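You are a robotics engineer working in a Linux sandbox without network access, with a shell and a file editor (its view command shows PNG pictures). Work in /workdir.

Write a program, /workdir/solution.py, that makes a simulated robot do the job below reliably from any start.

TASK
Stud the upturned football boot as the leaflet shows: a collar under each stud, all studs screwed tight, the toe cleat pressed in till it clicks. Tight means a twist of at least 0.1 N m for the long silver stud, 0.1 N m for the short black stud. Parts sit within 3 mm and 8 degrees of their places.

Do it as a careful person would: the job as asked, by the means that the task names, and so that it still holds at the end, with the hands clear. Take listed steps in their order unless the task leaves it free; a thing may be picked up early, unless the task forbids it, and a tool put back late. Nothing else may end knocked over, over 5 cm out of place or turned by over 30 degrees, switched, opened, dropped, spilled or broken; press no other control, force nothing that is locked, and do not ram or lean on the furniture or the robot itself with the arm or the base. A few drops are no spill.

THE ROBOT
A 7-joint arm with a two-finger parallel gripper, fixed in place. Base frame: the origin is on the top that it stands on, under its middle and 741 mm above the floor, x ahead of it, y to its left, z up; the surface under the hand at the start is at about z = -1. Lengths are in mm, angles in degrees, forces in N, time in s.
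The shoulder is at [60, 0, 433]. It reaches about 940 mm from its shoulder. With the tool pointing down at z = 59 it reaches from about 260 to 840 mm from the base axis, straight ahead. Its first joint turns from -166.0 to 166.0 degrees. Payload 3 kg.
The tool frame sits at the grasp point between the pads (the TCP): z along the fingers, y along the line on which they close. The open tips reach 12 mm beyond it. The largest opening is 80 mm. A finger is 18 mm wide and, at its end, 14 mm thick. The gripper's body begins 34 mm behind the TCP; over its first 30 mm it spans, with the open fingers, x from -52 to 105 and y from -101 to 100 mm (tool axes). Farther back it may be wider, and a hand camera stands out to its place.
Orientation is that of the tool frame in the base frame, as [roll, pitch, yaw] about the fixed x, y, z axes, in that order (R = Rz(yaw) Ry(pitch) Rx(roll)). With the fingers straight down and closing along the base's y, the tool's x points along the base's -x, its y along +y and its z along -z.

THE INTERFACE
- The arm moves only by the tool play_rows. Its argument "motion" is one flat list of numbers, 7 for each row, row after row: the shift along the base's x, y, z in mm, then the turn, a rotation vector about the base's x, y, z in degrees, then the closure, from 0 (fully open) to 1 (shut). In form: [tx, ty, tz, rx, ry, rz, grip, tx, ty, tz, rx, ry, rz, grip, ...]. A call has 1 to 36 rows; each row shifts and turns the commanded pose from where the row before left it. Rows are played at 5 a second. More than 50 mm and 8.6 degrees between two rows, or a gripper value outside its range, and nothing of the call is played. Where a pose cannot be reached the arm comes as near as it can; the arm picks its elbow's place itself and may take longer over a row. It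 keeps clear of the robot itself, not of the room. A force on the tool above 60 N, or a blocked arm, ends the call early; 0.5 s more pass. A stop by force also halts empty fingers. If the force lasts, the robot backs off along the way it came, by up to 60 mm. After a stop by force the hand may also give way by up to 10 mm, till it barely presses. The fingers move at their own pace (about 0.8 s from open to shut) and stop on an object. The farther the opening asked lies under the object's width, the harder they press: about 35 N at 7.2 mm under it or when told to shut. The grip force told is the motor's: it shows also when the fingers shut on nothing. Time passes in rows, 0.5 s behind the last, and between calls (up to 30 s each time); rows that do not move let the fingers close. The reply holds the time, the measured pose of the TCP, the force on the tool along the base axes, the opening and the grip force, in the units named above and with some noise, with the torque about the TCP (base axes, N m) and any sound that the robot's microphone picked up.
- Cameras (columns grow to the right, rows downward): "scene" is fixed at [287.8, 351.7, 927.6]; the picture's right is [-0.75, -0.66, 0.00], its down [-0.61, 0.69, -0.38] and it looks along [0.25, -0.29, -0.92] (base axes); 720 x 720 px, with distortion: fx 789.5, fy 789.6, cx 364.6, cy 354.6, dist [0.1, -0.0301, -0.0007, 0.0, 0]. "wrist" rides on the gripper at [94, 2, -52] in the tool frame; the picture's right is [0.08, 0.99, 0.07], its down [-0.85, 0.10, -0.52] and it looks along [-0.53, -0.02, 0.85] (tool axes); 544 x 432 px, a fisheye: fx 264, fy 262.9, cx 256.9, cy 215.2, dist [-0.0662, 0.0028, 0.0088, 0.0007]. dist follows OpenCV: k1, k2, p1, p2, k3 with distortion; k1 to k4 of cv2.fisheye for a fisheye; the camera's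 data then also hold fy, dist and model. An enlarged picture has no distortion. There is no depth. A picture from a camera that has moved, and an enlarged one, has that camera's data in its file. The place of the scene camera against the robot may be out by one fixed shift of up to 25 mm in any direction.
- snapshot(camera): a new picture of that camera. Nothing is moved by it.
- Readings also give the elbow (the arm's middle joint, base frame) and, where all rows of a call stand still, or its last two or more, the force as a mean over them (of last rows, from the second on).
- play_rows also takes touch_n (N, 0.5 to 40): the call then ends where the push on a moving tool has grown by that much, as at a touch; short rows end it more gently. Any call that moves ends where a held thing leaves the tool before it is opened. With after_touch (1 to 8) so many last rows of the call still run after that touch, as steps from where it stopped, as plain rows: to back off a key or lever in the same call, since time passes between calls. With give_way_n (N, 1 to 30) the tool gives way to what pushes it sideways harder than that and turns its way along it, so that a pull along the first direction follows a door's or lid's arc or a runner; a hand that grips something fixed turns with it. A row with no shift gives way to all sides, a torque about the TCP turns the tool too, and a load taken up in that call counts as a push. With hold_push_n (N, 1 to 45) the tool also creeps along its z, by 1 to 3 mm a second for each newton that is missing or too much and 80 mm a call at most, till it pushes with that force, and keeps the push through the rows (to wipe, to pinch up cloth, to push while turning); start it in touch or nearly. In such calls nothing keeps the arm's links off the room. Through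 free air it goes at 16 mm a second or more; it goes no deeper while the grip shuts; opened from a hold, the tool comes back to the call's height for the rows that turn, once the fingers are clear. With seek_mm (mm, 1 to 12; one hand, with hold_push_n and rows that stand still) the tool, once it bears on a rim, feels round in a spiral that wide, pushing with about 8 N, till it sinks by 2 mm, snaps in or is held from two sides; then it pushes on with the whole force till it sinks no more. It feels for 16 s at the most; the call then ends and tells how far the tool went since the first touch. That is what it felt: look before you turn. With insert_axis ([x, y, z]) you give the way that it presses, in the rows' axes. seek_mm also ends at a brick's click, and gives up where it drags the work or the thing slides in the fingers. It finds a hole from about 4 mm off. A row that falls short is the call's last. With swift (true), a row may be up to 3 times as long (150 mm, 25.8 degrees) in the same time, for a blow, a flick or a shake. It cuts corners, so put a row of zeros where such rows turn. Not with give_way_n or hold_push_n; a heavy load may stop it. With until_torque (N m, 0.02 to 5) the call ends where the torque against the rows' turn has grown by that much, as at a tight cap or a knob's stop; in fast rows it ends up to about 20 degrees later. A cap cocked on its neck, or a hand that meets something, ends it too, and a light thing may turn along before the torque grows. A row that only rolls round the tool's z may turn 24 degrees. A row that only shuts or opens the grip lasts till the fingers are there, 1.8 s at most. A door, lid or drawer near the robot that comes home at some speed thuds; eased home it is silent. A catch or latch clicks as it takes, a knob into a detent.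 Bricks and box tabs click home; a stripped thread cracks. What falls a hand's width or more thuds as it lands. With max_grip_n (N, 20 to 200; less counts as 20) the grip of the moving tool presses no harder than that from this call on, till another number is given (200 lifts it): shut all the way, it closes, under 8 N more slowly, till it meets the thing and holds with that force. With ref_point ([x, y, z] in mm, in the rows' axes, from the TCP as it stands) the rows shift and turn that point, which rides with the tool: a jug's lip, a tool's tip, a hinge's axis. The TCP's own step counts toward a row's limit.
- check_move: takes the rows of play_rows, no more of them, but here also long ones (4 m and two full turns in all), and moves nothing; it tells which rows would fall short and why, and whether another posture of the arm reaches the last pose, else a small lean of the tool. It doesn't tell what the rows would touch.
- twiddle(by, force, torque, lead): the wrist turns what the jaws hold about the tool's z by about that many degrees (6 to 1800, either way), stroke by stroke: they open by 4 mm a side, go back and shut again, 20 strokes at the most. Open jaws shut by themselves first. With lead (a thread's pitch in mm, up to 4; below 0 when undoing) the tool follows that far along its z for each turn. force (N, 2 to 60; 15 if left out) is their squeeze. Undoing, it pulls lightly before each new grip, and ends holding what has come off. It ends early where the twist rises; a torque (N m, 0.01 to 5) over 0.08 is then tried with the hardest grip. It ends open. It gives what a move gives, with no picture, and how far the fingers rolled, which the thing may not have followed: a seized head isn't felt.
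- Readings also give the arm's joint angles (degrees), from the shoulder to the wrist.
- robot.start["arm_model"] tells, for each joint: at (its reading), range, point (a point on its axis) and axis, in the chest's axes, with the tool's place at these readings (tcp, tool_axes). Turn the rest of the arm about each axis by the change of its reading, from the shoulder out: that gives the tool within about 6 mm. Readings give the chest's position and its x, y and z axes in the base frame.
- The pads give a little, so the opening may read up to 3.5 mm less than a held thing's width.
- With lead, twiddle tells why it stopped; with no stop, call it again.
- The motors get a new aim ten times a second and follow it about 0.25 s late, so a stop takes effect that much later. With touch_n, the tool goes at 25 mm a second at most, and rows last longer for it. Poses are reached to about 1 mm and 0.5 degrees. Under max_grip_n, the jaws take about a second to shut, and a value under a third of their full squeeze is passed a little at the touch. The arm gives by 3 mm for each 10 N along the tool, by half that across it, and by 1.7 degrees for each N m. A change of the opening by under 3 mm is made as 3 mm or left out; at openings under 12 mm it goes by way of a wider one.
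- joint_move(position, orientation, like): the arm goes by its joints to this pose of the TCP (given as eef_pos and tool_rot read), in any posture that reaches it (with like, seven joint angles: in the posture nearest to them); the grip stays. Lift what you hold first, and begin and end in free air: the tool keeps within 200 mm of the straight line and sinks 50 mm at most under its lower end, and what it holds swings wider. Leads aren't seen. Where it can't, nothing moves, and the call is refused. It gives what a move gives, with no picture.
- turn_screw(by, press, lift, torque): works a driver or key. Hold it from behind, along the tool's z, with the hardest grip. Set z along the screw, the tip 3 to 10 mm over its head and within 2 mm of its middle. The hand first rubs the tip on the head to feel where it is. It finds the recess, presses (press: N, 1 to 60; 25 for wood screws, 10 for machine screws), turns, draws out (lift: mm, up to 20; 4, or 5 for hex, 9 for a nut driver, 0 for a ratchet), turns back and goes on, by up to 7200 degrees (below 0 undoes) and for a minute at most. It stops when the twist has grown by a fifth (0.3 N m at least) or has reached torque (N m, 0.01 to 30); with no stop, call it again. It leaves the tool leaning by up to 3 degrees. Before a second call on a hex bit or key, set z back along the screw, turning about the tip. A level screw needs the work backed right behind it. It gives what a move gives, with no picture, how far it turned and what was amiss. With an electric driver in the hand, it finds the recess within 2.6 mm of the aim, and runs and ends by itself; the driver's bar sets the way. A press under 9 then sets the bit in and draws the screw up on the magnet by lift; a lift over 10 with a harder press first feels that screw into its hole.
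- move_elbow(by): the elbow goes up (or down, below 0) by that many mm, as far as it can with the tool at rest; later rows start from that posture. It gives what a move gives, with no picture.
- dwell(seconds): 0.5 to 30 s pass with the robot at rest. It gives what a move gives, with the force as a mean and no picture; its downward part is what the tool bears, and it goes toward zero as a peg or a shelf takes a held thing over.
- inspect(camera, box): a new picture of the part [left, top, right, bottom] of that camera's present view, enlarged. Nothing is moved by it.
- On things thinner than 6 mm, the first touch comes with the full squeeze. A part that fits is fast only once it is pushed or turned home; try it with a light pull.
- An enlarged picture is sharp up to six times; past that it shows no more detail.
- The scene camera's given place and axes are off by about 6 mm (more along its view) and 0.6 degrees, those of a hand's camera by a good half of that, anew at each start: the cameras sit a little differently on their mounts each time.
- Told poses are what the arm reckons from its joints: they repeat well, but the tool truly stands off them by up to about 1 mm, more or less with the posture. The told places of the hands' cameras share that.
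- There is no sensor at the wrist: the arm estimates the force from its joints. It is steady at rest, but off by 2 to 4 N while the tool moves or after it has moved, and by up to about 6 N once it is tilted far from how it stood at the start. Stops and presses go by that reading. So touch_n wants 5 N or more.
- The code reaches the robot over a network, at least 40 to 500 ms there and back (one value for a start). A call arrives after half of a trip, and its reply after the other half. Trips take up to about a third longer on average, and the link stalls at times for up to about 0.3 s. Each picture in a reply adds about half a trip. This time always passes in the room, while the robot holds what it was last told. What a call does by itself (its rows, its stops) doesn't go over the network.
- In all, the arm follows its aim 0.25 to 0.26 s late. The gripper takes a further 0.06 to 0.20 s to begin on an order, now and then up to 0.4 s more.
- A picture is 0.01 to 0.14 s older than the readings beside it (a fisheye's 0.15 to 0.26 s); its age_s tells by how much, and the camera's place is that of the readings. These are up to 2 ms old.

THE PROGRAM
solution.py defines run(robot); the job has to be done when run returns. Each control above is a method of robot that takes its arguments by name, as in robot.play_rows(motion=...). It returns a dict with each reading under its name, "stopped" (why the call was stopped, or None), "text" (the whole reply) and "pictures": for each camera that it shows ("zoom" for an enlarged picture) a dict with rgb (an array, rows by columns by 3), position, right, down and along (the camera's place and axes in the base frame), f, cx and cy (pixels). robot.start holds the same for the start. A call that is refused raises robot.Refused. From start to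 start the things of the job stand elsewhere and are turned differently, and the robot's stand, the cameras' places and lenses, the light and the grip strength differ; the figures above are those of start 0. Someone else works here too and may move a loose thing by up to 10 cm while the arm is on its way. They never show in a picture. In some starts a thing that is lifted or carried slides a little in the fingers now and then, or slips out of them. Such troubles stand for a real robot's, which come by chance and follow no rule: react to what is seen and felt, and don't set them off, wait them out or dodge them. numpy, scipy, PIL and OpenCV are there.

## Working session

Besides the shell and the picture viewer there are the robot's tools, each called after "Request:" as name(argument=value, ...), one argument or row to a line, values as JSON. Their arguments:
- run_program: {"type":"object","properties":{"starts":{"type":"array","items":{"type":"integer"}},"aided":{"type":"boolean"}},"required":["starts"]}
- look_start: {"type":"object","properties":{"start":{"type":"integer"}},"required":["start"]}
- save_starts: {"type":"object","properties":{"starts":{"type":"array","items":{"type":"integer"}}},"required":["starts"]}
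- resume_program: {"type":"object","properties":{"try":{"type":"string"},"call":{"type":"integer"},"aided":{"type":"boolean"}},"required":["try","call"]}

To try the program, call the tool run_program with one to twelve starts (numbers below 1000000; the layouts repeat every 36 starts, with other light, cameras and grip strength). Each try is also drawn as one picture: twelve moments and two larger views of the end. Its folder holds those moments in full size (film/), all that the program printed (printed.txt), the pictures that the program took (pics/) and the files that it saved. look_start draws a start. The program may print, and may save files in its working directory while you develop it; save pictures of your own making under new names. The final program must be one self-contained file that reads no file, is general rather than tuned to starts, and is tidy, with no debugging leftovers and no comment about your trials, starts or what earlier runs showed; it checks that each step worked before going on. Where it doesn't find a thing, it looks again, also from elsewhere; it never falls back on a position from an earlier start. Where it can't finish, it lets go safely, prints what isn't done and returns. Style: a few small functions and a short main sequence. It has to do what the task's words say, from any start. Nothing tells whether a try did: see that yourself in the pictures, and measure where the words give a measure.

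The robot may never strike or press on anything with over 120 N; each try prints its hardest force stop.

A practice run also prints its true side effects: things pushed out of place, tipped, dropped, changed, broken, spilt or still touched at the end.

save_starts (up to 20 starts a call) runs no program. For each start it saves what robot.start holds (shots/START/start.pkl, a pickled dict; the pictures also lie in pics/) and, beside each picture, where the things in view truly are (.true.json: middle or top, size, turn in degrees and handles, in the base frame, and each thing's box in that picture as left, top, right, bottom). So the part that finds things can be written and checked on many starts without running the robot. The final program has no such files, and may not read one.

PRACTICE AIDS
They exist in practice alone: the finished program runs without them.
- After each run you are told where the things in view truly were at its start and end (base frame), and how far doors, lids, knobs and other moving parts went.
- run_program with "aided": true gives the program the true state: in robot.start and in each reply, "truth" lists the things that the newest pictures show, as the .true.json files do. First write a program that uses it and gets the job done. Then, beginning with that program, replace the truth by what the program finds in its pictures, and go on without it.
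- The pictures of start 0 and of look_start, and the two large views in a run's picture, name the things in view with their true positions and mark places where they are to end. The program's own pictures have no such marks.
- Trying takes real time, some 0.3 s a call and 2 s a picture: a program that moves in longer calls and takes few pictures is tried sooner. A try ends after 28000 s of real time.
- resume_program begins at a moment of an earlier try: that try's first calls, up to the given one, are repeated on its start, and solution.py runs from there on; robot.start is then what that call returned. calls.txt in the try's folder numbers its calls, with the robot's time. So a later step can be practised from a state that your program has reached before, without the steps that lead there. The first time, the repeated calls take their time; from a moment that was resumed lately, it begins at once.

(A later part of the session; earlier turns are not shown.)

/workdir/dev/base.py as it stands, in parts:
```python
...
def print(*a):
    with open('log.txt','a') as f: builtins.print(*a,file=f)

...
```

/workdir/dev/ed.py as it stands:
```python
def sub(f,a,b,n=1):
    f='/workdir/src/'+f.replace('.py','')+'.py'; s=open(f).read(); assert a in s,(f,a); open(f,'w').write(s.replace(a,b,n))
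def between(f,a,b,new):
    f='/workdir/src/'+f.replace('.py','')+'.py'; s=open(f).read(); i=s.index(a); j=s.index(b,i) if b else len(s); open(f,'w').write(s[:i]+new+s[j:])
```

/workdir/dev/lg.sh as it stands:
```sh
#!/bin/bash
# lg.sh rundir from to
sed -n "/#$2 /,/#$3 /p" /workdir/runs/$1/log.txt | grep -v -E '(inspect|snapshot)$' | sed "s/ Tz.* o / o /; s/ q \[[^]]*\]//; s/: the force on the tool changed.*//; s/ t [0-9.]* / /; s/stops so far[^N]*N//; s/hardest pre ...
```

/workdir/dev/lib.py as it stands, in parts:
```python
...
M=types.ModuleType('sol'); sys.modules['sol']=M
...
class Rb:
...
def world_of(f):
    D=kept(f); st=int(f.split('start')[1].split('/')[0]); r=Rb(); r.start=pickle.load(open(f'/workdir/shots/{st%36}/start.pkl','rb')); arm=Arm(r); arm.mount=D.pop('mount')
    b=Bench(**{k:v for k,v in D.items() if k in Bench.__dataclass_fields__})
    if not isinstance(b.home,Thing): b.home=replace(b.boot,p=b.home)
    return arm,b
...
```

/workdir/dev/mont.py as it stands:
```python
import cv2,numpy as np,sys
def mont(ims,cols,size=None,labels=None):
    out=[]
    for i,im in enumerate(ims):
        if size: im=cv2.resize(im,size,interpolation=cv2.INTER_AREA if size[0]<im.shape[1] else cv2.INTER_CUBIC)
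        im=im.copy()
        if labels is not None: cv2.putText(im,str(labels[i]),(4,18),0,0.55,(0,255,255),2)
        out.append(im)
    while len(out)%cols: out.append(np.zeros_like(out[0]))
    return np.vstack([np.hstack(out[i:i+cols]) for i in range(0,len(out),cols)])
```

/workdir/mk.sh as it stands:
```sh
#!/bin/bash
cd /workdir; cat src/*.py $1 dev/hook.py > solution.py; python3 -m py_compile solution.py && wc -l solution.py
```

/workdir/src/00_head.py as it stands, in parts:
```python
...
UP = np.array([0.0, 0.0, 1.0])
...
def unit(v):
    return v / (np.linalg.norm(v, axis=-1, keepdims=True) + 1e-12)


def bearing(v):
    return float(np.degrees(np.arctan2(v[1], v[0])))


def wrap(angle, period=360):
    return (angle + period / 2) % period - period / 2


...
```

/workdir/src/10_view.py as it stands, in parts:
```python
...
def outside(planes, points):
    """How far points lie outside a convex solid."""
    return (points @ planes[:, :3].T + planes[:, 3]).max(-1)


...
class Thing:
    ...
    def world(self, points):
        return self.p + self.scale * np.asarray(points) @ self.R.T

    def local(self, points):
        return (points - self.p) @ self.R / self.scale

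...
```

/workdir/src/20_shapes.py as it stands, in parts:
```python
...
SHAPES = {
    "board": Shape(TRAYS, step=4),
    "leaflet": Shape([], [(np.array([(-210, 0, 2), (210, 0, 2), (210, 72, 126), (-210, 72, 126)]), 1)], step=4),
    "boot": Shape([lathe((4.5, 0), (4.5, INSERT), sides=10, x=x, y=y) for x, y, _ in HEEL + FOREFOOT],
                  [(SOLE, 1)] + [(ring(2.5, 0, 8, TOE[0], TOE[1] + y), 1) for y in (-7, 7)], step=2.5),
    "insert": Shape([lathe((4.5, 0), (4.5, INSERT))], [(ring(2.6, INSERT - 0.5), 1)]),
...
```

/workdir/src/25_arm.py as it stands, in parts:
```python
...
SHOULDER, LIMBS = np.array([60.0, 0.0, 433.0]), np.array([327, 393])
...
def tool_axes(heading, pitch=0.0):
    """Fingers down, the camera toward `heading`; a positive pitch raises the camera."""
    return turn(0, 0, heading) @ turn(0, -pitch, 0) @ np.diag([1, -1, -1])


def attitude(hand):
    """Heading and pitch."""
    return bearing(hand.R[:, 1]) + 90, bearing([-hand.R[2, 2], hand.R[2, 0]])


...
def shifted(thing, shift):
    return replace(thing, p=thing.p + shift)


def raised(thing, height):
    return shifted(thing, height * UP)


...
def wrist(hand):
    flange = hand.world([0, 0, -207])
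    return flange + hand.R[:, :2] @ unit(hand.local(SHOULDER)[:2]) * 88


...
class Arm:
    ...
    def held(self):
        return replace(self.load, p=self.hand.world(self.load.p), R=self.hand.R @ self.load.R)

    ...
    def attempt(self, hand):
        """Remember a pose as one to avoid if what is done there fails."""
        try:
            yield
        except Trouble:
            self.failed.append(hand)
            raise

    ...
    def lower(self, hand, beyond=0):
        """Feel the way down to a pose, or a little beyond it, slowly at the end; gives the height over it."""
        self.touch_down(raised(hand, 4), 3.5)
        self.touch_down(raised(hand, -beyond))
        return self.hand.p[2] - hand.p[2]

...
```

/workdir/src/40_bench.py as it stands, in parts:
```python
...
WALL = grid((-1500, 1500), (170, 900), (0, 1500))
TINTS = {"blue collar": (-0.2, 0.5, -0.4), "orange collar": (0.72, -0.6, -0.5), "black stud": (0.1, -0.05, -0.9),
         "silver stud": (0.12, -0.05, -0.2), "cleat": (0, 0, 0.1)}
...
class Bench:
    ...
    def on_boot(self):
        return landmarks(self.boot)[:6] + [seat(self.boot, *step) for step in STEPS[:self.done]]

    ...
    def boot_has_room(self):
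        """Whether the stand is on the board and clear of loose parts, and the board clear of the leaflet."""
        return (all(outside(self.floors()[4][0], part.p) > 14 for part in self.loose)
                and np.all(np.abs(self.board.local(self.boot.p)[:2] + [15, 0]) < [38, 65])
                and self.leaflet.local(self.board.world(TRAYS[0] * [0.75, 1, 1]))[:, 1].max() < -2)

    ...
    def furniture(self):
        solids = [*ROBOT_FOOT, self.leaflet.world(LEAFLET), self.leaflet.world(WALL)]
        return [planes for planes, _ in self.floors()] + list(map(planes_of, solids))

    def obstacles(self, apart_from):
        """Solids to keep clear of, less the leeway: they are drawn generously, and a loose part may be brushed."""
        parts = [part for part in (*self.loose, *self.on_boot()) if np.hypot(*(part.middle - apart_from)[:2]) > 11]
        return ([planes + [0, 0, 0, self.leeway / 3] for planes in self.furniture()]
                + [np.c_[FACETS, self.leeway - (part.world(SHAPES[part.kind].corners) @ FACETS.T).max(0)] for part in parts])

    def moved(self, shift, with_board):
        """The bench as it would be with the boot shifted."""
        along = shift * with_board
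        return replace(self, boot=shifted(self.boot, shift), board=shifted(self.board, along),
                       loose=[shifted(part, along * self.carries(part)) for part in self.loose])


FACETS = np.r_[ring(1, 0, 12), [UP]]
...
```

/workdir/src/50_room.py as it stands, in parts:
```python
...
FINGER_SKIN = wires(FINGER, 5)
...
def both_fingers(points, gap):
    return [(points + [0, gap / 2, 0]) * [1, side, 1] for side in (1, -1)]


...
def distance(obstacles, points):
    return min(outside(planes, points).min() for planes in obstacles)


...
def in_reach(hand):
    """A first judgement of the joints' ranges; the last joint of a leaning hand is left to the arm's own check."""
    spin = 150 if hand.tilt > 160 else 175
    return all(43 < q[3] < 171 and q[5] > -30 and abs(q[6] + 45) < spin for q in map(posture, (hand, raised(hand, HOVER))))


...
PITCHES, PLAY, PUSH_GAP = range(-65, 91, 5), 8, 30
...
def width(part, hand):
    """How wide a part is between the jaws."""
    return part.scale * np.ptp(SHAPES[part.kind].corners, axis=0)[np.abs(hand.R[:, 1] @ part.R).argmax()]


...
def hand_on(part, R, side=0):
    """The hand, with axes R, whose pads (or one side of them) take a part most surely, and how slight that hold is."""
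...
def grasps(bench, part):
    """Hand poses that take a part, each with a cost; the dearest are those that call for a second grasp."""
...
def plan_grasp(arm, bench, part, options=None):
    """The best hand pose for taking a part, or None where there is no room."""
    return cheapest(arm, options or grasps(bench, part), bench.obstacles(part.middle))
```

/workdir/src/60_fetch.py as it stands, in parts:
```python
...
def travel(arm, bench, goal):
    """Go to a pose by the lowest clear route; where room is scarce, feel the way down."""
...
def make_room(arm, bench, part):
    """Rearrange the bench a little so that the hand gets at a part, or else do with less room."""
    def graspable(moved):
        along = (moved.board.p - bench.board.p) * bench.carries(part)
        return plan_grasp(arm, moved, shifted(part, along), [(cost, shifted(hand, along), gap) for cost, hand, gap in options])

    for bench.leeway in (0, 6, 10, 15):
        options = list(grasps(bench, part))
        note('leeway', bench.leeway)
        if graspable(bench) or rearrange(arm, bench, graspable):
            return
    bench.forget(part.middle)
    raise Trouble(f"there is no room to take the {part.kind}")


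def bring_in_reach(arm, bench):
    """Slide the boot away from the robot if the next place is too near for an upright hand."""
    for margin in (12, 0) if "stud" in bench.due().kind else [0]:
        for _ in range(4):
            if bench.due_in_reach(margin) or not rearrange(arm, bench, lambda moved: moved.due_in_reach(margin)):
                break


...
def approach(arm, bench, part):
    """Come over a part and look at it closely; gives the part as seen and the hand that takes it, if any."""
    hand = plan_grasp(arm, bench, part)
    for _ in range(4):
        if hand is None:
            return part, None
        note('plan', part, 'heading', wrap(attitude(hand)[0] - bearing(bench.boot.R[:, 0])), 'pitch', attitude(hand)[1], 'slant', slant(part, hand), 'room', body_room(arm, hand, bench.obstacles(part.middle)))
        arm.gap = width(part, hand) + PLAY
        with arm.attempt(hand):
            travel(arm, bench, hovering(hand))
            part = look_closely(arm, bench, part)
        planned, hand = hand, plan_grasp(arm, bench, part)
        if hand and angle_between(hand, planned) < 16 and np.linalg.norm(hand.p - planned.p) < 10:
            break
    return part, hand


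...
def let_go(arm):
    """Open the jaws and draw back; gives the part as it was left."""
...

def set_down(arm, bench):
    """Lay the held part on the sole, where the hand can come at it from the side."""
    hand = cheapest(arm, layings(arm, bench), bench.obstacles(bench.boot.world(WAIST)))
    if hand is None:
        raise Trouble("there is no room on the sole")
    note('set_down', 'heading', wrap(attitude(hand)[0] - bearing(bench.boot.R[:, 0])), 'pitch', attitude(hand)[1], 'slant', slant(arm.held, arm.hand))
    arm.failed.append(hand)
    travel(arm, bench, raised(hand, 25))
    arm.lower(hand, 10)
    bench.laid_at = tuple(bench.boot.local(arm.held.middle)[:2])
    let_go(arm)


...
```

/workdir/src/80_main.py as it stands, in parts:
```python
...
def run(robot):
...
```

```bash
cd /workdir/dev && cat > t_115.py <<'E'
from lib import *
Rb.check_move=lambda s,**k:{'text':''}
arm,b=world_of(sorted(glob.glob('/workdir/runs/038_start115/bench4*.pkl'))[0])
p=[x for x in b.loose if x.kind=='orange collar' and x.score>.8][0]
print(b.board.local(p.middle), b.leaflet.local(p.middle))
def parts(h,m):
    ob=m.obstacles(p.middle); n=len(m.furniture()); j=wrist(h)
    links = np.r_[h.world(np.outer([-150, -200, -250], UP)), np.linspace(j, SHOULDER, 12)[:3]]
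    head = j + np.outer([50, 95], unit(np.cross(h.R[:, 2], j - h.p)))
    f=lambda P,r:(distance(ob[:n],P)-r,distance(ob[n:],P)-r)
    return np.r_[f(h.world(both_fingers(FINGER_SKIN,width(p,h)+PLAY)),0),f(h.world(arm.skin),0),f(links,65),f(head,56)].round()
for dx,dy in (0,-42),(0,-55),(15,-55),(0,-70),(15,-70):
    m=b.moved(b.home.p+b.home.R@[dx,dy,0]-b.boot.p,False); m.leeway=0
    print(dx,dy,m.boot_has_room())
    for hd in (-75,-90,-105):
        for pi in (-10,-12.5,-15):
            h,sl=hand_on(p,tool_axes(bearing(b.home.R[:,0])+hd,pi))
            print('   ',hd,pi,in_reach(h),parts(h,m))
E
OMP_NUM_THREADS=1 python3 t_115.py; cd ..; sed -n '/^===== fit_part black stud \[76, 26.70, 0\] 0/,/^===== fit_part black stud \[76, -29/p' runs/038_start151/log.txt | grep -E '^(plan|seen|set_down|=====|TROU)' | sed 's/ s 1.0798//; s/black stud//' | cut -c1-150 | awk '/^plan/{p=$0;next} /^seen/{s=$0;next} {print p; print $0; p=""}' | grep -v '^$' | head -50
```

```text
[-158.9   148.35 -119.9 ] [-170.72  -11.33    4.42]
0 -42 True
    -75 -10 True [ -4. 167.  -4.  60.  17.  19.   6. -17.]
    -75 -12.5 True [ -4. 166.  -1.  58.  10.  16.  -1. -26.]
    -75 -15 True [ -4. 164.   2.  57.   4.  12.  -8. -34.]
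    -90 -10 True [  1. 163.  -2.  70.  18.  16.   6. -12.]
    -90 -12.5 True [  1. 161.   2.  68.  12.  12.  -1. -20.]
    -90 -15 True [  1. 159.   4.  67.   6.   8.  -8. -27.]
    -105 -10 True [ -4. 152.  -4.  95.  22.  13.   8.  -5.]
    -105 -12.5 True [ -4. 150.  -1.  94.  16.   8.   2. -11.]
    -105 -15 True [ -4. 149.   2.  90.  11.   5.  -4. -16.]
0 -55 True
    -75 -10 True [ -4. 180.  -4.  73.  29.  23.   6.  -9.]
    -75 -12.5 True [ -4. 179.  -1.  71.  23.  18.  -1. -18.]
    -75 -15 True [ -4. 177.   2.  69.  17.  12.  -8. -26.]
    -90 -10 True [  1. 176.  -2.  81.  31.  23.   6.  -5.]
    -90 -12.5 True [  1. 174.   2.  79.  25.  20.  -1. -13.]
    -90 -15 True [  1. 172.   4.  78.  19.  17.  -8. -20.]
    -105 -10 True [ -4. 165.  -4. 101.  35.  24.   8.  -1.]
    -105 -12.5 True [ -4. 163.  -1. 101.  29.  19.   2.  -7.]
    -105 -15 True [ -4. 162.   2. 100.  23.  15.  -4. -12.]
15 -55 True
    -75 -10 True [ -4. 183.  -4.  79.  29.  20.   6.  -0.]
    -75 -12.5 True [ -4. 181.  -1.  77.  25.  16.  -1.  -9.]
    -75 -15 True [ -4. 180.   2.  76.  19.  13.  -8. -17.]
    -90 -10 True [  1. 176.  -2.  88.  32.  19.   6.   4.]
    -90 -12.5 True [  1. 174.   2.  87.  27.  15.  -1.  -3.]
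    -90 -15 True [  1. 172.   4.  85.  21.  12.  -8. -10.]
    -105 -10 True [ -4. 165.  -4. 112.  35.  20.   8.  12.]
    -105 -12.5 True [ -4. 163.  -1. 109.  31.  14.   2.   6.]
    -105 -15 True [ -4. 162.   2. 103.  26.   9.  -4.   1.]
0 -70 False
    -75 -10 True [ -4. 195.  -4.  88.  29.  34.   6.   0.]
    -75 -12.5 True [ -4. 194.  -1.  85.  25.  28.  -1.  -9.]
    -75 -15 True [ -4. 192.   2.  84.  21.  22.  -8. -17.]
    -90 -10 True [  1. 190.  -2.  94.  32.  34.   6.   3.]
    -90 -12.5 True [  1. 189.   2.  92.  29.  30.  -1.  -6.]
    -90 -15 True [  1. 187.   4.  91.  26.  28.  -8. -14.]
    -105 -10 True [ -4. 180.  -4. 111.  35.  32.   8.   8.]
    -105 -12.5 True [ -4. 178.  -1. 109.  33.  28.   2.   1.]
    -105 -15 True [ -4. 177.   2. 108.  31.  24.  -4.  -5.]
15 -70 False
    -75 -10 True [ -4. 197.  -4.  92.  29.  30.   6.   8.]
    -75 -12.5 True [ -4. 196.  -1.  90.  25.  27.  -1.  -1.]
    -75 -15 True [ -4. 194.   2.  89.  21.  24.  -8. -10.]
    -90 -10 True [  1. 190.  -2. 101.  32.  27.   6.  12.]
    -90 -12.5 True [  1. 189.   2. 100.  29.  24.  -1.   5.]
    -90 -15 True [  1. 187.   4.  98.  26.  21.  -8.  -3.]
    -105 -10 True [ -4. 180.  -4. 112.  35.  29.   8.  19.]
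    -105 -12.5 True [ -4. 178.  -1. 109.  33.  26.   2.  14.]
    -105 -15 True [ -4. 177.   2. 108.  31.  23.  -4.   8.]
===== fit_part  [76, 26.70, 0] 0
plan < [332.67  16.6   32.25] yaw 56.2 tilt 88.9 sc 0.55> heading -134.47 pitch 15.00 slant -73.95 room 16.55
set_down heading 90.00 pitch 15.00 slant -75.38
plan < [279.63 309.17 138.93] yaw -78.0 tilt 92.0 sc 0.54> heading -87.10 pitch -5.00 slant 86.97 room 19.40
set_down heading -90.00 pitch -5.00 slant 86.77
plan < [287.5  308.93 138.64] yaw -79.4 tilt 90.1 sc 0.74> heading 90.53 pitch -15.00 slant -105.07 room 15.76
set_down heading 90.00 pitch -15.00 slant -106.69
plan < [280.86 308.11 138.79] yaw -79.4 tilt 91.0 sc 0.77> heading -88.94 pitch 20.00 slant 111.03 room 13.53
set_down heading -90.00 pitch 25.00 slant 115.93
plan < [286.61 308.82 138.67] yaw -79.7 tilt 90.3 sc 0.76> heading -89.73 pitch -30.00 slant 60.25 room 15.26
set_down heading -105.00 pitch -30.00 slant 61.58
plan < [285.26 307.64 138.72] yaw -94.2 tilt 90.5 sc 0.55> heading 75.97 pitch -40.00 slant -130.54 room 4.13
set_down heading 75.00 pitch -35.00 slant -130.44
plan < [285.08 308.17 138.29] yaw -95.8 tilt 90.3 sc 0.69> heading 66.23 pitch 65.00 slant -25.32 room 4.71
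===== screw_in  [76, 26.70, 0] 0
===== fit_part  [26, -26.70, 0] 0
plan < [312.83  45.56  31.09] yaw -118.6 tilt 60.7 sc 0.52> heading -145.07 pitch 20.00 slant 80.69 room 20.24
set_down heading -120.00 pitch 15.00 slant 110.45
plan < [285.4  307.06 139.07] yaw -108.5 tilt 92.8 sc 0.50> heading 54.96 pitch -10.00 slant -102.87 room 15.47
set_down heading 45.00 pitch -10.00 slant -102.28
plan < [281.89 306.   138.77] yaw -123.9 tilt 90.9 sc 0.69> heading -133.49 pitch -15.00 slant 75.93 room 15.83
set_down heading -135.00 pitch -15.00 slant 77.11
plan < [285.54 302.26 138.84] yaw -126.2 tilt 91.3 sc 0.58> heading 44.39 pitch 20.00 slant -71.33 room 13.46
set_down heading 45.00 pitch 20.00 slant -69.71
plan < [283.63 305.41 138.74] yaw -125.7 tilt 90.7 sc 0.68> heading -135.42 pitch 15.00 slant 105.67 room 12.58
set_down heading -75.00 pitch 15.00 slant 105.97
plan < [283.87 309.49 138.82] yaw -62.1 tilt 91.2 sc 0.53> heading -71.52 pitch -15.00 slant 76.23 room 22.64
set_down heading -75.00 pitch -15.00 slant 77.64
plan < [286.88 310.58 138.75] yaw -60.6 tilt 90.8 sc 0.51> heading 117.66 pitch 0.00 slant -90.77 room 20.76
set_down heading 120.00 pitch 0.00 slant -87.47
plan < [283.04 307.96 138.85] yaw -61.3 tilt 91.4 sc 0.65> heading 109.29 pitch -30.00 slant -121.38 room 10.63
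set_down heading 105.00 pitch -30.00 slant -123.92
TROUBLE no good hold on the  is found
===== fit_part  [26, -26.70, 0] 1
plan < [282.79 309.65 138.91] yaw -65.3 tilt 91.8 sc 0.57> heading 105.80 pitch 25.00 slant -66.79 room 23.58
set_down heading 75.00 pitch 20.00 slant -65.18
plan < [283.84 306.84 138.83] yaw -95.5 tilt 91.3 sc 0.71> heading 67.33 pitch 65.00 slant -26.28 room 7.04
===== screw_in  [26, -26.70, 0] 0
===== fit_part  [76, -29.30, 0] 0
```

```bash
cd /workdir && dev/lg.sh 038_start141 196 206 170 | grep -v check_move; dev/lg.sh 038_start124 286 297 170 | grep -v check_move; grep -h -B2 "and its place are not" runs/038*/log.txt | grep ^sight | cut -c1-170; grep -B3 -m1 "stops so far" runs/038_start121/log.txt | cut -c1-330
```

```text
misplacement <silver stud [433.02 266.87 136.59] yaw 92.9 tilt 0.0 sc 0.63> 0.36
===== fit_part orange collar [26, 29.30, 0] 0
plan <orange collar [412.23 391.86   7.68] yaw 3.4 tilt 0.0 sc 0.98> heading 135.00 pitch -5.00 slant -5.00 room 8.82
  #197 play21  [411.8,392.2,195.6] [-179.9,4.9,138.2] F [1.1,-1.3,-0.5] o 31.80
  #198 play9 {touch_n: 9} [411.0,391.7,51.2] [-179.9,5.0,138.2] F [-1.0,1.2,-0.8] o 31.80
seen <orange collar [412.64 391.48   7.68] yaw 2.2 tilt 0.0 sc 0.87> [-101.87   97.07 -108.  ]
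  #200 play1  [412.2,391.9,43.2] [-179.9,5.0,138.2] F [-1.1,-0.2,1.0] o 31.80
  #201 play6 {touch_n: 6} [412.4,392.1,25.3] [-179.9,5.0,138.2] F [-0.9,0.5,-1.1] o 31.80
  #202 play4 {touch_n: 6} [412.3,391.8,21.5] [-179.9,5.0,138.2] F [0.6,1.2,1.1] o 31.80
  #203 play2 {max_grip_n: 20} [412.3,391.8,21.4] [-179.9,5.0,138.2] F [0.6,1.2,1.3] o 0.00
  #204 play2 {max_grip_n: 20} [412.3,391.8,21.4] [-179.9,5.0,138.2] F [0.6,1.2,1.3] o 32.10
  #205 play5  [412.1,391.5,51.6] [-179.9,5.0,138.2] F [-1.2,0.4,-0.7] o 32.10
TROUBLE the orange collar is not held properly
===== fit_part orange collar [26, 29.30, 0] 1
  #206 play23  [528.3,294.0,257.4] [179.9,-0.2,-147.7] F [-0.5,0.9,0.2] o 32.10
  #286 play2 {max_grip_n: 20} [572.1,256.9,126.4] [180.0,-35.0,-126.3] F [-1.5,0.0,0.3] o 28.80
  #287 play5  [571.7,256.7,156.7] [180.0,-35.0,-126.3] F [-0.5,0.3,0.4] o 28.80
===== check_flat orange collar [26, 29.30, 0] 0
misplacement <orange collar [571.44 256.53 110.7 ] yaw 82.7 tilt 0.0 sc 0.94> 0.26
===== fit_part orange collar [76, 26.70, 0] 0
plan <orange collar [336.44 284.26   6.35] yaw -5.4 tilt 0.0 sc 0.98> heading -60.00 pitch 0.00 slant 0.00 room 21.00
  #289 play16  [337.1,283.3,194.6] [180.0,-0.3,-65.4] F [-0.7,0.2,0.0] o 28.80
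  #290 play9  [336.7,284.1,48.8] [-179.9,-0.1,-65.7] F [-0.8,-0.5,0.4] o 28.80
seen <orange collar [336.25 282.74   6.35] yaw -7.0 tilt 0.0 sc 0.92> [-227.84   31.37 -108.  ]
  #292 play1  [336.4,283.2,41.2] [-179.9,-0.1,-65.7] F [-1.1,-0.7,0.5] o 28.80
  #293 play6 {touch_n: 6} [336.4,283.0,22.5] [-179.9,-0.1,-65.7] F [-1.3,-0.2,0.5] o 28.80
  #294 play4 {touch_n: 6} [336.2,283.0,19.4] [-180.0,-0.1,-66.2] F [-1.4,-0.3,1.0] o 28.80
  #295 play2 {max_grip_n: 20} [336.3,283.2,19.6] [179.8,0.2,-66.2] F [-1.2,-0.4,0.1] o 18.90
  #296 play5  [336.3,282.7,49.3] [179.9,0.2,-66.2] F [-1.8,-0.6,0.6] o 11.10 stopped in row 5: the held thing left the tool
TROUBLE the orange collar is not held properly
===== fit_part orange collar [76, 26.70, 0] 1
  #297 play22  [544.5,231.6,240.7] [-179.8,0.1,-154.7] F [-1.2,0.6,-0.5] o 0.00
sight <insert [566.14 183.87 109.9 ] yaw -48.4 tilt 0.0 s 0.9417 sc 0.70> [ 0.1  -0.52  0.  ] slid 3.94 0.00
sight <blue collar [383.69 304.13 110.8 ] yaw 90.3 tilt 0.0 s 0.9388 sc 0.92> [ 0.17 -0.28  0.  ] slid 1.50 0.45
placing -45.00 -5.10 0.32
  #106 play16  t 267.80 [531.8,138.3,195.4] [179.8,-0.1,175.9] F [1.4,0.8,-1.8] Tz -0.03 o 18.70 q [0,16,15,139,-9,26,27]
  #107 play6  t 269.60 [532.1,138.6,146.5] [179.8,-0.1,175.9] F [2.5,-0.4,-2.1] Tz 0.02 o 18.70 q [1,24,13,137,-15,20,31]
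  #108 play6 {'touch_n': 6} t 272.00 [533.3,138.7,129.6] [-179.8,0.0,175.9] F [0.5,0.2,-1.4] Tz -0.15 o 0.00 q [3,27,11,136,-16,18,32] stops so far: 1, the hardest at 60 N stopped in row 6: the force on the tool passed its limit at 60 N (the readings are from after the stop)
```

```bash
cd /workdir && cat src/10_view.py src/30_find.py
```

```text
# ---------------------------------------------------------------- pictures

@dataclass
class View:
    """A picture with its camera.  The columns of `axes` are right, down and along."""
    rgb: np.ndarray
    pos: np.ndarray
    axes: np.ndarray
    focal: np.ndarray
    centre: np.ndarray
    fisheye: np.ndarray = None

    @classmethod
    def of(cls, pic):
        axes = Rotation.from_matrix(np.c_[pic["right"], pic["down"], pic["along"]]).as_matrix()
        focal, centre = np.array([pic["f"], pic.get("fy", pic["f"])]), np.array([pic["cx"], pic["cy"]])
        view = cls(pic["rgb"], np.array(pic["position"], float), axes, focal, centre)
        if pic.get("model") != "radial":
            return replace(view, fisheye=pic.get("dist"))
        lens = np.vstack([np.c_[np.diag(focal), centre], UP])
        return replace(view, rgb=cv2.undistort(view.rgb, lens, np.array(pic["dist"], float)))

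    def project(self, points):
        q = (points - self.pos) @ self.axes
        if self.fisheye is None:
            return self.centre + self.focal * q[..., :2] / np.maximum(q[..., 2:], 1.0)
        t = np.arctan2(np.hypot(q[..., :1], q[..., 1:2]), q[..., 2:])
        return self.centre + self.focal * unit(q[..., :2]) * t * np.polyval([*self.fisheye[::-1], 1], t * t)

    def at_height(self, point, z):
        """The point at height z on the line of sight through `point`."""
        return self.pos + (point - self.pos) * (z - self.pos[2]) / (point[2] - self.pos[2])

    def patch(self, middle, half, mm, from_above=False):
        """The view round a point, free of distortion, at `mm` a pixel; NaN where nothing is seen."""
        along = -UP if from_above else unit(middle - self.pos)
        right = np.array([1.0, 0, 0]) if from_above else unit(np.cross(self.axes[:, 1], along))
        axes = np.c_[right, np.cross(along, right), along]
        n = int(half / mm)
        steps = np.arange(-n, n + 1) * mm
        uv = self.project(middle + steps[None, :, None] * axes[:, 0] + steps[:, None, None] * axes[:, 1])
        shrink = np.linalg.norm(uv[n, n + 1] - uv[n, n])
        source = cv2.GaussianBlur(self.rgb.astype(np.float32), (0, 0), float(np.clip(0.35 * shrink, 0.3, 4)))
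        rgb = cv2.remap(source, uv.astype(np.float32), None, cv2.INTER_LINEAR, borderValue=[np.nan] * 3)
        q = (middle - self.pos) @ axes
        return View(rgb, self.pos, axes, np.full(2, q[2] / mm), n - q[:2] / mm)

    def gradients(self, blur):
        shade = cv2.GaussianBlur(np.log(self.rgb + 12), (0, 0), blur)
        return [np.nan_to_num(g) for g in np.gradient(shade, axis=(1, 0))]

    def edge_field(self, blur, faint=0.03):
        """Edge directions as vectors of doubled angle, of length 1 on any clear edge."""
        gx, gy = self.gradients(blur)
        return doubled(gx, gy).sum(2) / ((gx * gx + gy * gy).sum(2, keepdims=True) + np.float32(faint ** 2))


def doubled(x, y):
    return np.stack([x * x - y * y, 2 * x * y], -1)


def sample(image, uv):
    return cv2.remap(image, uv.astype(np.float32), None, cv2.INTER_LINEAR)


# ---------------------------------------------------------------- edge models

def ring(radius, z, sides=32, x=0.0, y=0.0):
    a = np.arange(sides) * 2 * np.pi / sides
    return np.c_[x + radius * np.cos(a), y + radius * np.sin(a), np.full(sides, z)]


def lathe(*profile, **where):
    return np.vstack([ring(radius, z, **where) for radius, z in profile])


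def planes_of(corners):
    return np.unique(ConvexHull(corners).equations.round(5), axis=0)


def outside(planes, points):
    """How far points lie outside a convex solid."""
    return (points @ planes[:, :3].T + planes[:, 3]).max(-1)


def hidden_by(planes, points, eye):
    """Which points a convex solid, given by its planes, hides from the eye."""
    rate = (eye - points) @ planes[:, :3].T + 1e-9
    t = -(points @ planes[:, :3].T + planes[:, 3] + 0.15) / rate
    return np.where(rate < 0, t, 0).max(-1) < np.where(rate > 0, t, 1).min(-1)


class Shape:
    """Edges of convex solids, and flat loops (points, +1 or -1 for the side that they show to)."""

    def __init__(self, solids, loops=(), step=1.0, inner=0.7):
        self.inner = inner
        self.corners = np.vstack([*solids, *(loop for loop, _ in loops)])
        self.radius = np.linalg.norm(self.corners, axis=1).max()
        self.solids, lines = [], []
        for solid in solids:
            hull = ConvexHull(solid)
            self.solids.append(planes_of(solid))
            normals = hull.equations[:, :3]
            for i, k in np.argwhere(hull.neighbors > np.arange(len(normals))[:, None]):
                n, m = normals[i], normals[hull.neighbors[i, k]]
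                if n @ m < 0.9999:
                    lines.append((*solid[np.delete(hull.simplices[i], k)], n, m, n @ m < 0.7))
        for loop, side in loops:
            lines += [(a, b, UP * side, UP * side, True) for a, b in zip(loop, np.roll(loop, 1, 0))]
        rows = []
        for a, b, n, m, sharp in lines:
            count = max(1, round(np.linalg.norm(b - a) / step))
            rows += [(a + (b - a) * (i + 0.5) / count, (b - a) / count, n, m, sharp) for i in range(count)]
        self.points, self.runs, self.left, self.right, self.sharp = map(np.array, zip(*rows))


@dataclass
class Thing:
    kind: str
    p: np.ndarray
    R: np.ndarray
    scale: float
    score: float = 0.0

    def world(self, points):
        return self.p + self.scale * np.asarray(points) @ self.R.T

    def local(self, points):
        return (points - self.p) @ self.R / self.scale

    @property
    def middle(self):
        return self.world([0, 0, 4])

    @property
    def tilt(self):
        return float(np.degrees(np.arccos(np.clip(self.R[2, 2], -1, 1))))

    def edges(self, view, screens=()):
        """Visible edge samples: places, pixels, normals in the picture and weights."""
        shape, eye = SHAPES[self.kind], self.local(view.pos)
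        a, b = [((eye - shape.points) * n).sum(1) > 0 for n in (shape.left, shape.right)]
        seen = np.flatnonzero((a ^ b) | (a & shape.sharp))
        for planes in shape.solids:
            seen = seen[~hidden_by(planes, shape.points[seen], eye)]
        for planes in screens:
            seen = seen[~hidden_by(planes, self.world(shape.points[seen]), view.pos)]
        points = self.world(shape.points[seen])
        uv = view.project(points)
        run = view.project(self.world(shape.points[seen] + shape.runs[seen])) - uv
        sight = unit(shape.points[seen] - eye)
        aside = shape.points[seen] + 40 * sight + [[[0.6]], [[-0.6]]] * unit(np.cross(shape.runs[seen], sight))
        inner = np.all(sum(hidden_by(planes, aside, eye) for planes in shape.solids), axis=0)
        return points, uv, unit(run[:, ::-1] * [1, -1]), np.hypot(*run.T) * np.where(inner, shape.inner, 1.0)


def best(things):
    return max(things, key=lambda thing: thing.score)


def slide(patch, field, thing, reach=np.inf, screens=()):
    """Shift a thing across a patch to where its edges match the edge field best; a near match is preferred."""
    _, uv, normal, weight = thing.edges(patch, screens)
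    if len(uv) < 6 or np.ptp(uv, axis=0).max() > len(field) - 3:
        return replace(thing, score=0.0)
    corner = np.floor(uv.min(0))
    u, v = (uv - corner).round().astype(int).T
    template = np.zeros((v.max() + 1, u.max() + 1, 2), np.float32)
    np.add.at(template, (v, u), doubled(*normal.T) * weight[:, None] / weight.sum())
    scores = cv2.matchTemplate(field, template, cv2.TM_CCORR)
    mm = (thing.p - patch.pos) @ patch.axes[:, 2] / patch.focal[0]
    right, down = ((np.arange(count) - first) * mm for count, first in zip(scores.T.shape, corner))
    _, score, _, (u, v) = cv2.minMaxLoc(scores - 0.1 * (right ** 2 + down[:, None] ** 2) / reach ** 2)
    return replace(thing, p=thing.p + patch.axes @ [right[u], down[v], 0], score=score)


def match(view, guesses, reach, mm, screens=()):
    """Look for a thing within about `reach` of some guesses; gives them shifted, the best first."""
    radius = SHAPES[guesses[0].kind].radius * guesses[0].scale
    perspective = 1 + 0.4 * min(1, radius / np.linalg.norm(guesses[0].p - view.pos))
    patch = view.patch(guesses[0].p, radius * perspective + reach, mm)
    field = patch.edge_field(1.1)
    found = [(slide(patch, field, guess, reach, screens), guess.p[2]) for guess in guesses]
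    return sorted((replace(t, p=view.at_height(t.p, z)) for t, z in found), key=lambda t: -t.score)


def refine(view, thing, freedom, mm, screens=()):
    """Fit a thing's edges to the picture.  Each row of `freedom` is a shift and a turn that it may make."""
    patch = view.patch(thing.p, SHAPES[thing.kind].radius * thing.scale * 1.2 + 16 * mm, mm)
    gx, gy = patch.gradients(0.9)
    offsets = np.arange(-8, 8.1, 0.25)
    start, x = thing, np.zeros(len(freedom))
    for width in (5, 4, 3, 2.5, 2, 2, 2):
        points, uv, normal, weight = thing.edges(patch, screens)
        if len(uv) < 6:
            return replace(thing, score=0.0)
        line = uv[:, None] + offsets[:, None] * normal[:, None]
        across = sample(gx, line) * normal[:, :1, None] + sample(gy, line) * normal[:, 1:, None]
        strength = np.linalg.norm(across, axis=2)
        peaks = (strength == ndimage.maximum_filter1d(strength, 7)) * strength ** 2 / (strength ** 2 + 0.03 ** 2)
        peaks *= np.exp(-0.5 * (offsets / width) ** 2)
        miss = offsets[peaks.argmax(1)]
        trust = weight * mm * peaks.max(1) / (1 + (2.5 * miss / width) ** 2)
        moves = freedom[:, None, :3] + np.cross(np.radians(freedom[:, None, 3:]), points - thing.p)
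        slope = ((patch.project(points + 0.01 * moves) - uv) * normal).sum(2) * 100
        x += np.linalg.solve(slope * trust @ slope.T + np.eye(len(x)), slope @ (trust * miss) - x)
        thing = replace(start, p=start.p + x @ freedom[:, :3], R=turn(*x @ freedom[:, 3:]) @ start.R)
    return replace(thing, score=agreement(patch.edge_field(1.4, 0.01), uv, normal, weight))


def agreement(field, uv, normal, weight):
    """The share of a model's edges that the picture bears out, in the direction where that is least."""
    met = (sample(field, uv[None])[0] * doubled(*normal.T)).sum(1)
    spread = normal.T * weight
    return float(np.linalg.eigvals(np.linalg.solve(spread @ normal + np.eye(2), spread * met @ normal)).real.min())


def freedom(shift, turns, axes=np.eye(3)):
    """How far a fit may shift along and turn about each of three axes."""
    return np.diag([*shift, *turns]) @ np.kron(np.eye(2), axes.T)




# ---------------------------------------------------------------- finding the boot

def spot_boot(view):
    """Search a whole picture for the sole."""
    middle = view.at_height(view.pos + view.axes[:, 2], -TABLE)
    patch = view.patch(middle, 560, 3, from_above=True)
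    field = patch.edge_field(1.2, 0.1)
    boot = best(slide(patch, field, Thing("boot", middle, turn(0, 0, yaw), scale))
                for yaw, scale in grid(range(0, 360, 4), (0.91, 0.96, 1.01, 1.06, 1.11)))
    return best(refine(view, replace(boot, p=view.at_height(boot.p, -TABLE * scale), scale=scale),
                       freedom([5, 5, 0], [0, 0, 3]), 1.2) for scale in np.arange(0.88, 1.13, 0.015))


def find_boot(arm):
    """Look with the hand camera, from over the place where the scene camera shows the boot, or else all round."""
    arm.gap = 80
    for azimuth, spin in (15, 45), (50, 0), (-25, 90), (30, -45):
        hint = spot_boot(View.of(arm.robot.snapshot(camera="scene")["pictures"]["scene"]))
        arm.go(above(hint.p + 270 * UP, 0, spin) if hint.score > 0.55 else from_polar(azimuth, 400, 400, 0, 0, 45), 400)
        boot = spot_boot(arm.look())
        note('spot', hint, boot)
        if boot.score > 0.55:
            return boot
    raise Trouble("the boot is nowhere to be seen")


def track_boot(view, boot, reach, turns=(0,)):
    boot = match(view, [replace(boot, R=turn(0, 0, yaw) @ boot.R) for yaw in turns], reach, 2)[0]
    return refine(view, boot, freedom([3, 3, 0], [0, 0, 2]), 0.8)


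def adjust(boot, sightings, height_doubt):
    """Solve for the camera's mount and the boot's pose and scale from sightings of the landmarks."""
    def changed(x):
        return replace(boot, p=boot.p + x[6:9], R=turn(0, 0, x[9]) @ boot.R, scale=boot.scale + x[10] / 100)

    def misses(x):
        marks = landmarks(changed(x))
        miss = np.ravel([(remount(view, x[:6]).project(marks[i].p) - uv) / view.focal
                         * np.linalg.norm(marks[i].p - view.pos) / 0.2 for view, i, uv in sightings])
        return np.r_[miss / (1 + miss ** 2) ** 0.25, x / [4, 4, 5, 0.5, 0.5, 0.5, 30, 30, height_doubt, 10, 3]]

    x = least_squares(misses, np.zeros(11)).x
    return x[:6], changed(x)


def feel_sole(arm, boot):
    arm.gap = 16
    arm.go(above(boot.world(WAIST) + 25 * UP), boot.p[2] + 50)
    if not arm.touch_down(raised(arm.aim, -25), 0.8):
        raise Trouble("the sole is not where it seemed to be")
    return arm.hand.p[2] - TIP


def calibrate(arm, guess):
    """View the sole from many sides and touch it, to learn how the camera sits and just where the boot stands."""
    boot, sightings = guess, []
    for x, height, lean, spin in [(0, 190, 0, 45), (0, 130, 0, -45), (60, 50, 0, -135), (60, 50, 0, -45),
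                                  (-70, 50, 0, -45), (0, 90, 25, 45), (0, 100, -15, 45), (-70, 50, 0, 135),
                                  (60, 50, 0, 135), (60, 50, 0, 45)]:
        arm.go(above(boot.world([x, -10, height]), lean, spin), 0 if sightings else 340)
        view = arm.look(boot.world([x, 0, 0]), 75 if x else 160)
        for i, mark in enumerate(landmarks(boot if x else track_boot(view, boot, 30))):
            mark = refine(view, match(view, [mark], 6, 0.35)[0], freedom([1, 1, 0], [0, 0, 0]), 0.2)
            if mark.score > 0.45 and np.abs(view.project(mark.p) / len(view.rgb) - 0.5).max() < 0.45:
                sightings.append((remount(view, -arm.mount), i, view.project(mark.p)))
        arm.mount, boot = adjust(guess, sightings, 10)
    note('calib', len(sightings), arm.mount, boot)
    if len(sightings) < 20:
        raise Trouble("the inserts cannot be made out")
    arm.mount, boot = adjust(raised(boot, feel_sole(arm, boot) - boot.p[2]), sightings, 0.02)
    note('calib', len(sightings), arm.mount, boot)
    return boot
```

```bash
cd /workdir/dev && cat > e9.py <<'E'
from ed import *
between('40_bench','''        parts = [part for part in (*self.loose, *self.on_boot())''','''    def moved(''','''        solids = [planes + [0, 0, 0, self.leeway / 3] for planes in self.furniture()]
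        for parts, leeway in (self.loose, self.leeway), (self.on_boot(), min(self.leeway, 6)):
            solids += [np.c_[FACETS, leeway - (part.world(SHAPES[part.kind].corners) @ FACETS.T).max(0)]
                       for part in parts if np.hypot(*(part.middle - apart_from)[:2]) > 11]
        return solids

''')
sub('60_fetch','in (0, 6, 10, 15):','in (0, 6, 10, 15, 21):')
sub('60_fetch','''    arm.failed.append(hand)
    travel(arm, bench, raised(hand, 25))
    arm.lower(hand, 10)
    bench.laid_at = tuple(bench.boot.local(arm.held.middle)[:2])
    let_go(arm)
''','''    with arm.attempt(hand):
        travel(arm, bench, raised(hand, 25))
        arm.lower(hand, 10)
    bench.laid_at = tuple(bench.boot.local(arm.held.middle)[:2])
    let_go(arm)
    return hand
''')
sub('60_fetch','''where the hand can come at it from the side."""''','''where the hand can come at it from the side; gives the pose used."""''')
sub('60_fetch','''    bring_in_reach(arm, bench)
    for _ in range(8):
''','''    bring_in_reach(arm, bench)
    last_laying = []
    for _ in range(8):
''')
sub('60_fetch','''            return
        set_down(arm, bench)
        bring_in_reach''','''            return
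        arm.failed += last_laying
        last_laying = [set_down(arm, bench)]
        bring_in_reach''')
E
python3 e9.py; cat > t_115b.py <<'E'
from lib import *
import time
Rb.check_move=lambda s,**k:{'text':''}
M.push=lambda arm,b,h,way,far: (print('push',way@b.boot.R,far), setattr(b,'boot',shifted(b.boot,way*far)))
for f,k in ('038_start115/bench4*','orange collar'),('035_start90/bench19*','blue collar'):
    arm,b=world_of(sorted(glob.glob(f'/workdir/runs/{f}.pkl'))[0]); b.leeway=0
    p=[x for x in b.loose if x.kind==k and x.score>.8][0]
    for i in range(4):
        t=time.time(); h=plan_grasp(arm,b,p)
        if h: print('grasp',wrap(attitude(h)[0]-bearing(b.boot.R[:,0])),attitude(h)[1]); break
        make_room(arm,b,p); print(time.time()-t)
E
OMP_NUM_THREADS=1 timeout 570 python3 t_115b.py
```

```text
(no output)
```

```bash
cd /workdir/dev && cat > t_prof.py <<'E'
from lib import *
import cProfile,pstats
Rb.check_move=lambda s,**k:{'text':''}
arm,b=world_of(sorted(glob.glob(f'/workdir/runs/038_start115/bench4*.pkl'))[0]); b.leeway=15
p=[x for x in b.loose if x.kind=='orange collar' and x.score>.8][0]
o=list(grasps(b,p)); print(len(o),len(arm.skin),len(FINGER_SKIN),[len(x) for x in b.obstacles(p.middle)])
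cProfile.run('print(plan_grasp(arm,b,p,o))','/tmp/p'); pstats.Stats('/tmp/p').sort_stats('cumtime').print_stats(12)
E
OMP_NUM_THREADS=1 python3 t_prof.py | cut -c1-150
```

```text
1536 1650 256 [6, 6, 6, 6, 6, 23, 6, 14, 6, 6, 13, 13, 13, 13, 13, 13, 13, 13, 13, 13, 13, 13, 13, 13, 13, 13, 13, 13]
None
Tue Jan  5 00:32:15 2027    /tmp/p

         1125073 function calls (1120465 primitive calls) in 2.981 seconds

   Ordered by: cumulative time
   List reduced from 137 to 12 due to restriction <12>

   ncalls  tottime  percall  cumtime  percall filename:lineno(function)
        1    0.000    0.000    2.981    2.981 {built-in method builtins.exec}
        1    0.000    0.000    2.981    2.981 <string>:1(<module>)
        1    0.000    0.000    2.981    2.981 sol:1052(plan_grasp)
        1    0.008    0.008    2.978    2.978 sol:1026(cheapest)
     1823    0.003    0.000    2.083    0.001 sol:941(distance)
     2020    0.012    0.000    2.080    0.001 {built-in method builtins.min}
    52867    0.028    0.000    2.069    0.000 sol:942(<genexpr>)
    51044    0.535    0.000    1.942    0.000 sol:126(outside)
   116609    1.467    0.000    1.467    0.000 {method 'reduce' of 'numpy.ufunc' objects}
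     1235    0.003    0.000    1.429    0.001 sol:953(finger_room)
    51068    0.019    0.000    1.407    0.000 {method 'max' of 'numpy.ndarray' objects}
```

```bash
cd /workdir/dev && cat > e9.py <<'E'
from ed import *
sub('50_room','''    return min(outside(planes, points).min() for planes in obstacles)
''','''    columns = np.insert(points.reshape(-1, 3), 3, 1, axis=1).T.copy()
    return min((planes @ columns).max(0).min() for planes in obstacles)
''')
E
python3 e9.py; OMP_NUM_THREADS=1 python3 t_prof.py | cut -c1-150 | sed -n 5,24p;  OMP_NUM_THREADS=1 timeout 560 python3 -u t_115b.py
```

```text
         1137834 function calls (1133226 primitive calls) in 1.206 seconds

   Ordered by: cumulative time
   List reduced from 140 to 12 due to restriction <12>

   ncalls  tottime  percall  cumtime  percall filename:lineno(function)
        1    0.000    0.000    1.206    1.206 {built-in method builtins.exec}
        1    0.000    0.000    1.206    1.206 <string>:1(<module>)
        1    0.000    0.000    1.206    1.206 sol:1053(plan_grasp)
        1    0.004    0.004    1.203    1.203 sol:1027(cheapest)
     4111    0.061    0.000    0.591    0.000 sol:378(posture)
     1823    0.005    0.000    0.452    0.000 sol:941(distance)
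     1536    0.004    0.000    0.423    0.000 sol:958(in_reach)
     2020    0.010    0.000    0.397    0.000 {built-in method builtins.min}
     1536    0.002    0.000    0.387    0.000 {built-in method builtins.all}
    52867    0.151    0.000    0.387    0.000 sol:943(<genexpr>)
     4111    0.005    0.000    0.386    0.000 sol:961(<genexpr>)
     4111    0.052    0.000    0.386    0.000 sol:359(to_polar)


leeway 0
leeway 6
leeway 10
leeway 15
leeway 21
make_room [  7.62 -53.75   0.  ] False False graspable
push [ 0. -1.  0.] 53.751457799066884
96.20940208435059
leeway 0
leeway 6
leeway 10
leeway 15
leeway 21
make_room [  6.33 -13.94   0.  ] False False graspable
push [ 0. -1.  0.] 13.940064948644494
83.23550796508789
leeway 0
leeway 6
leeway 10
leeway 15
leeway 21
make_room [  5.13 -12.94   0.  ] False False graspable
push [ 0. -1.  0.] 12.94434602373975
82.13813090324402
grasp -97.5 -9.999999999999998
leeway 0
leeway 6
leeway 10
leeway 15
make_room [-42.59  -0.73  -0.  ] False False graspable
push [-1. -0.  0.] 42.59015233241421
59.63247871398926
grasp -75.0 -15.000000000000002
```

```bash
cd /workdir && ./mk.sh && python3 -c "import solution"; rm -rf runs/036_*
```

```text
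1583 solution.py
```

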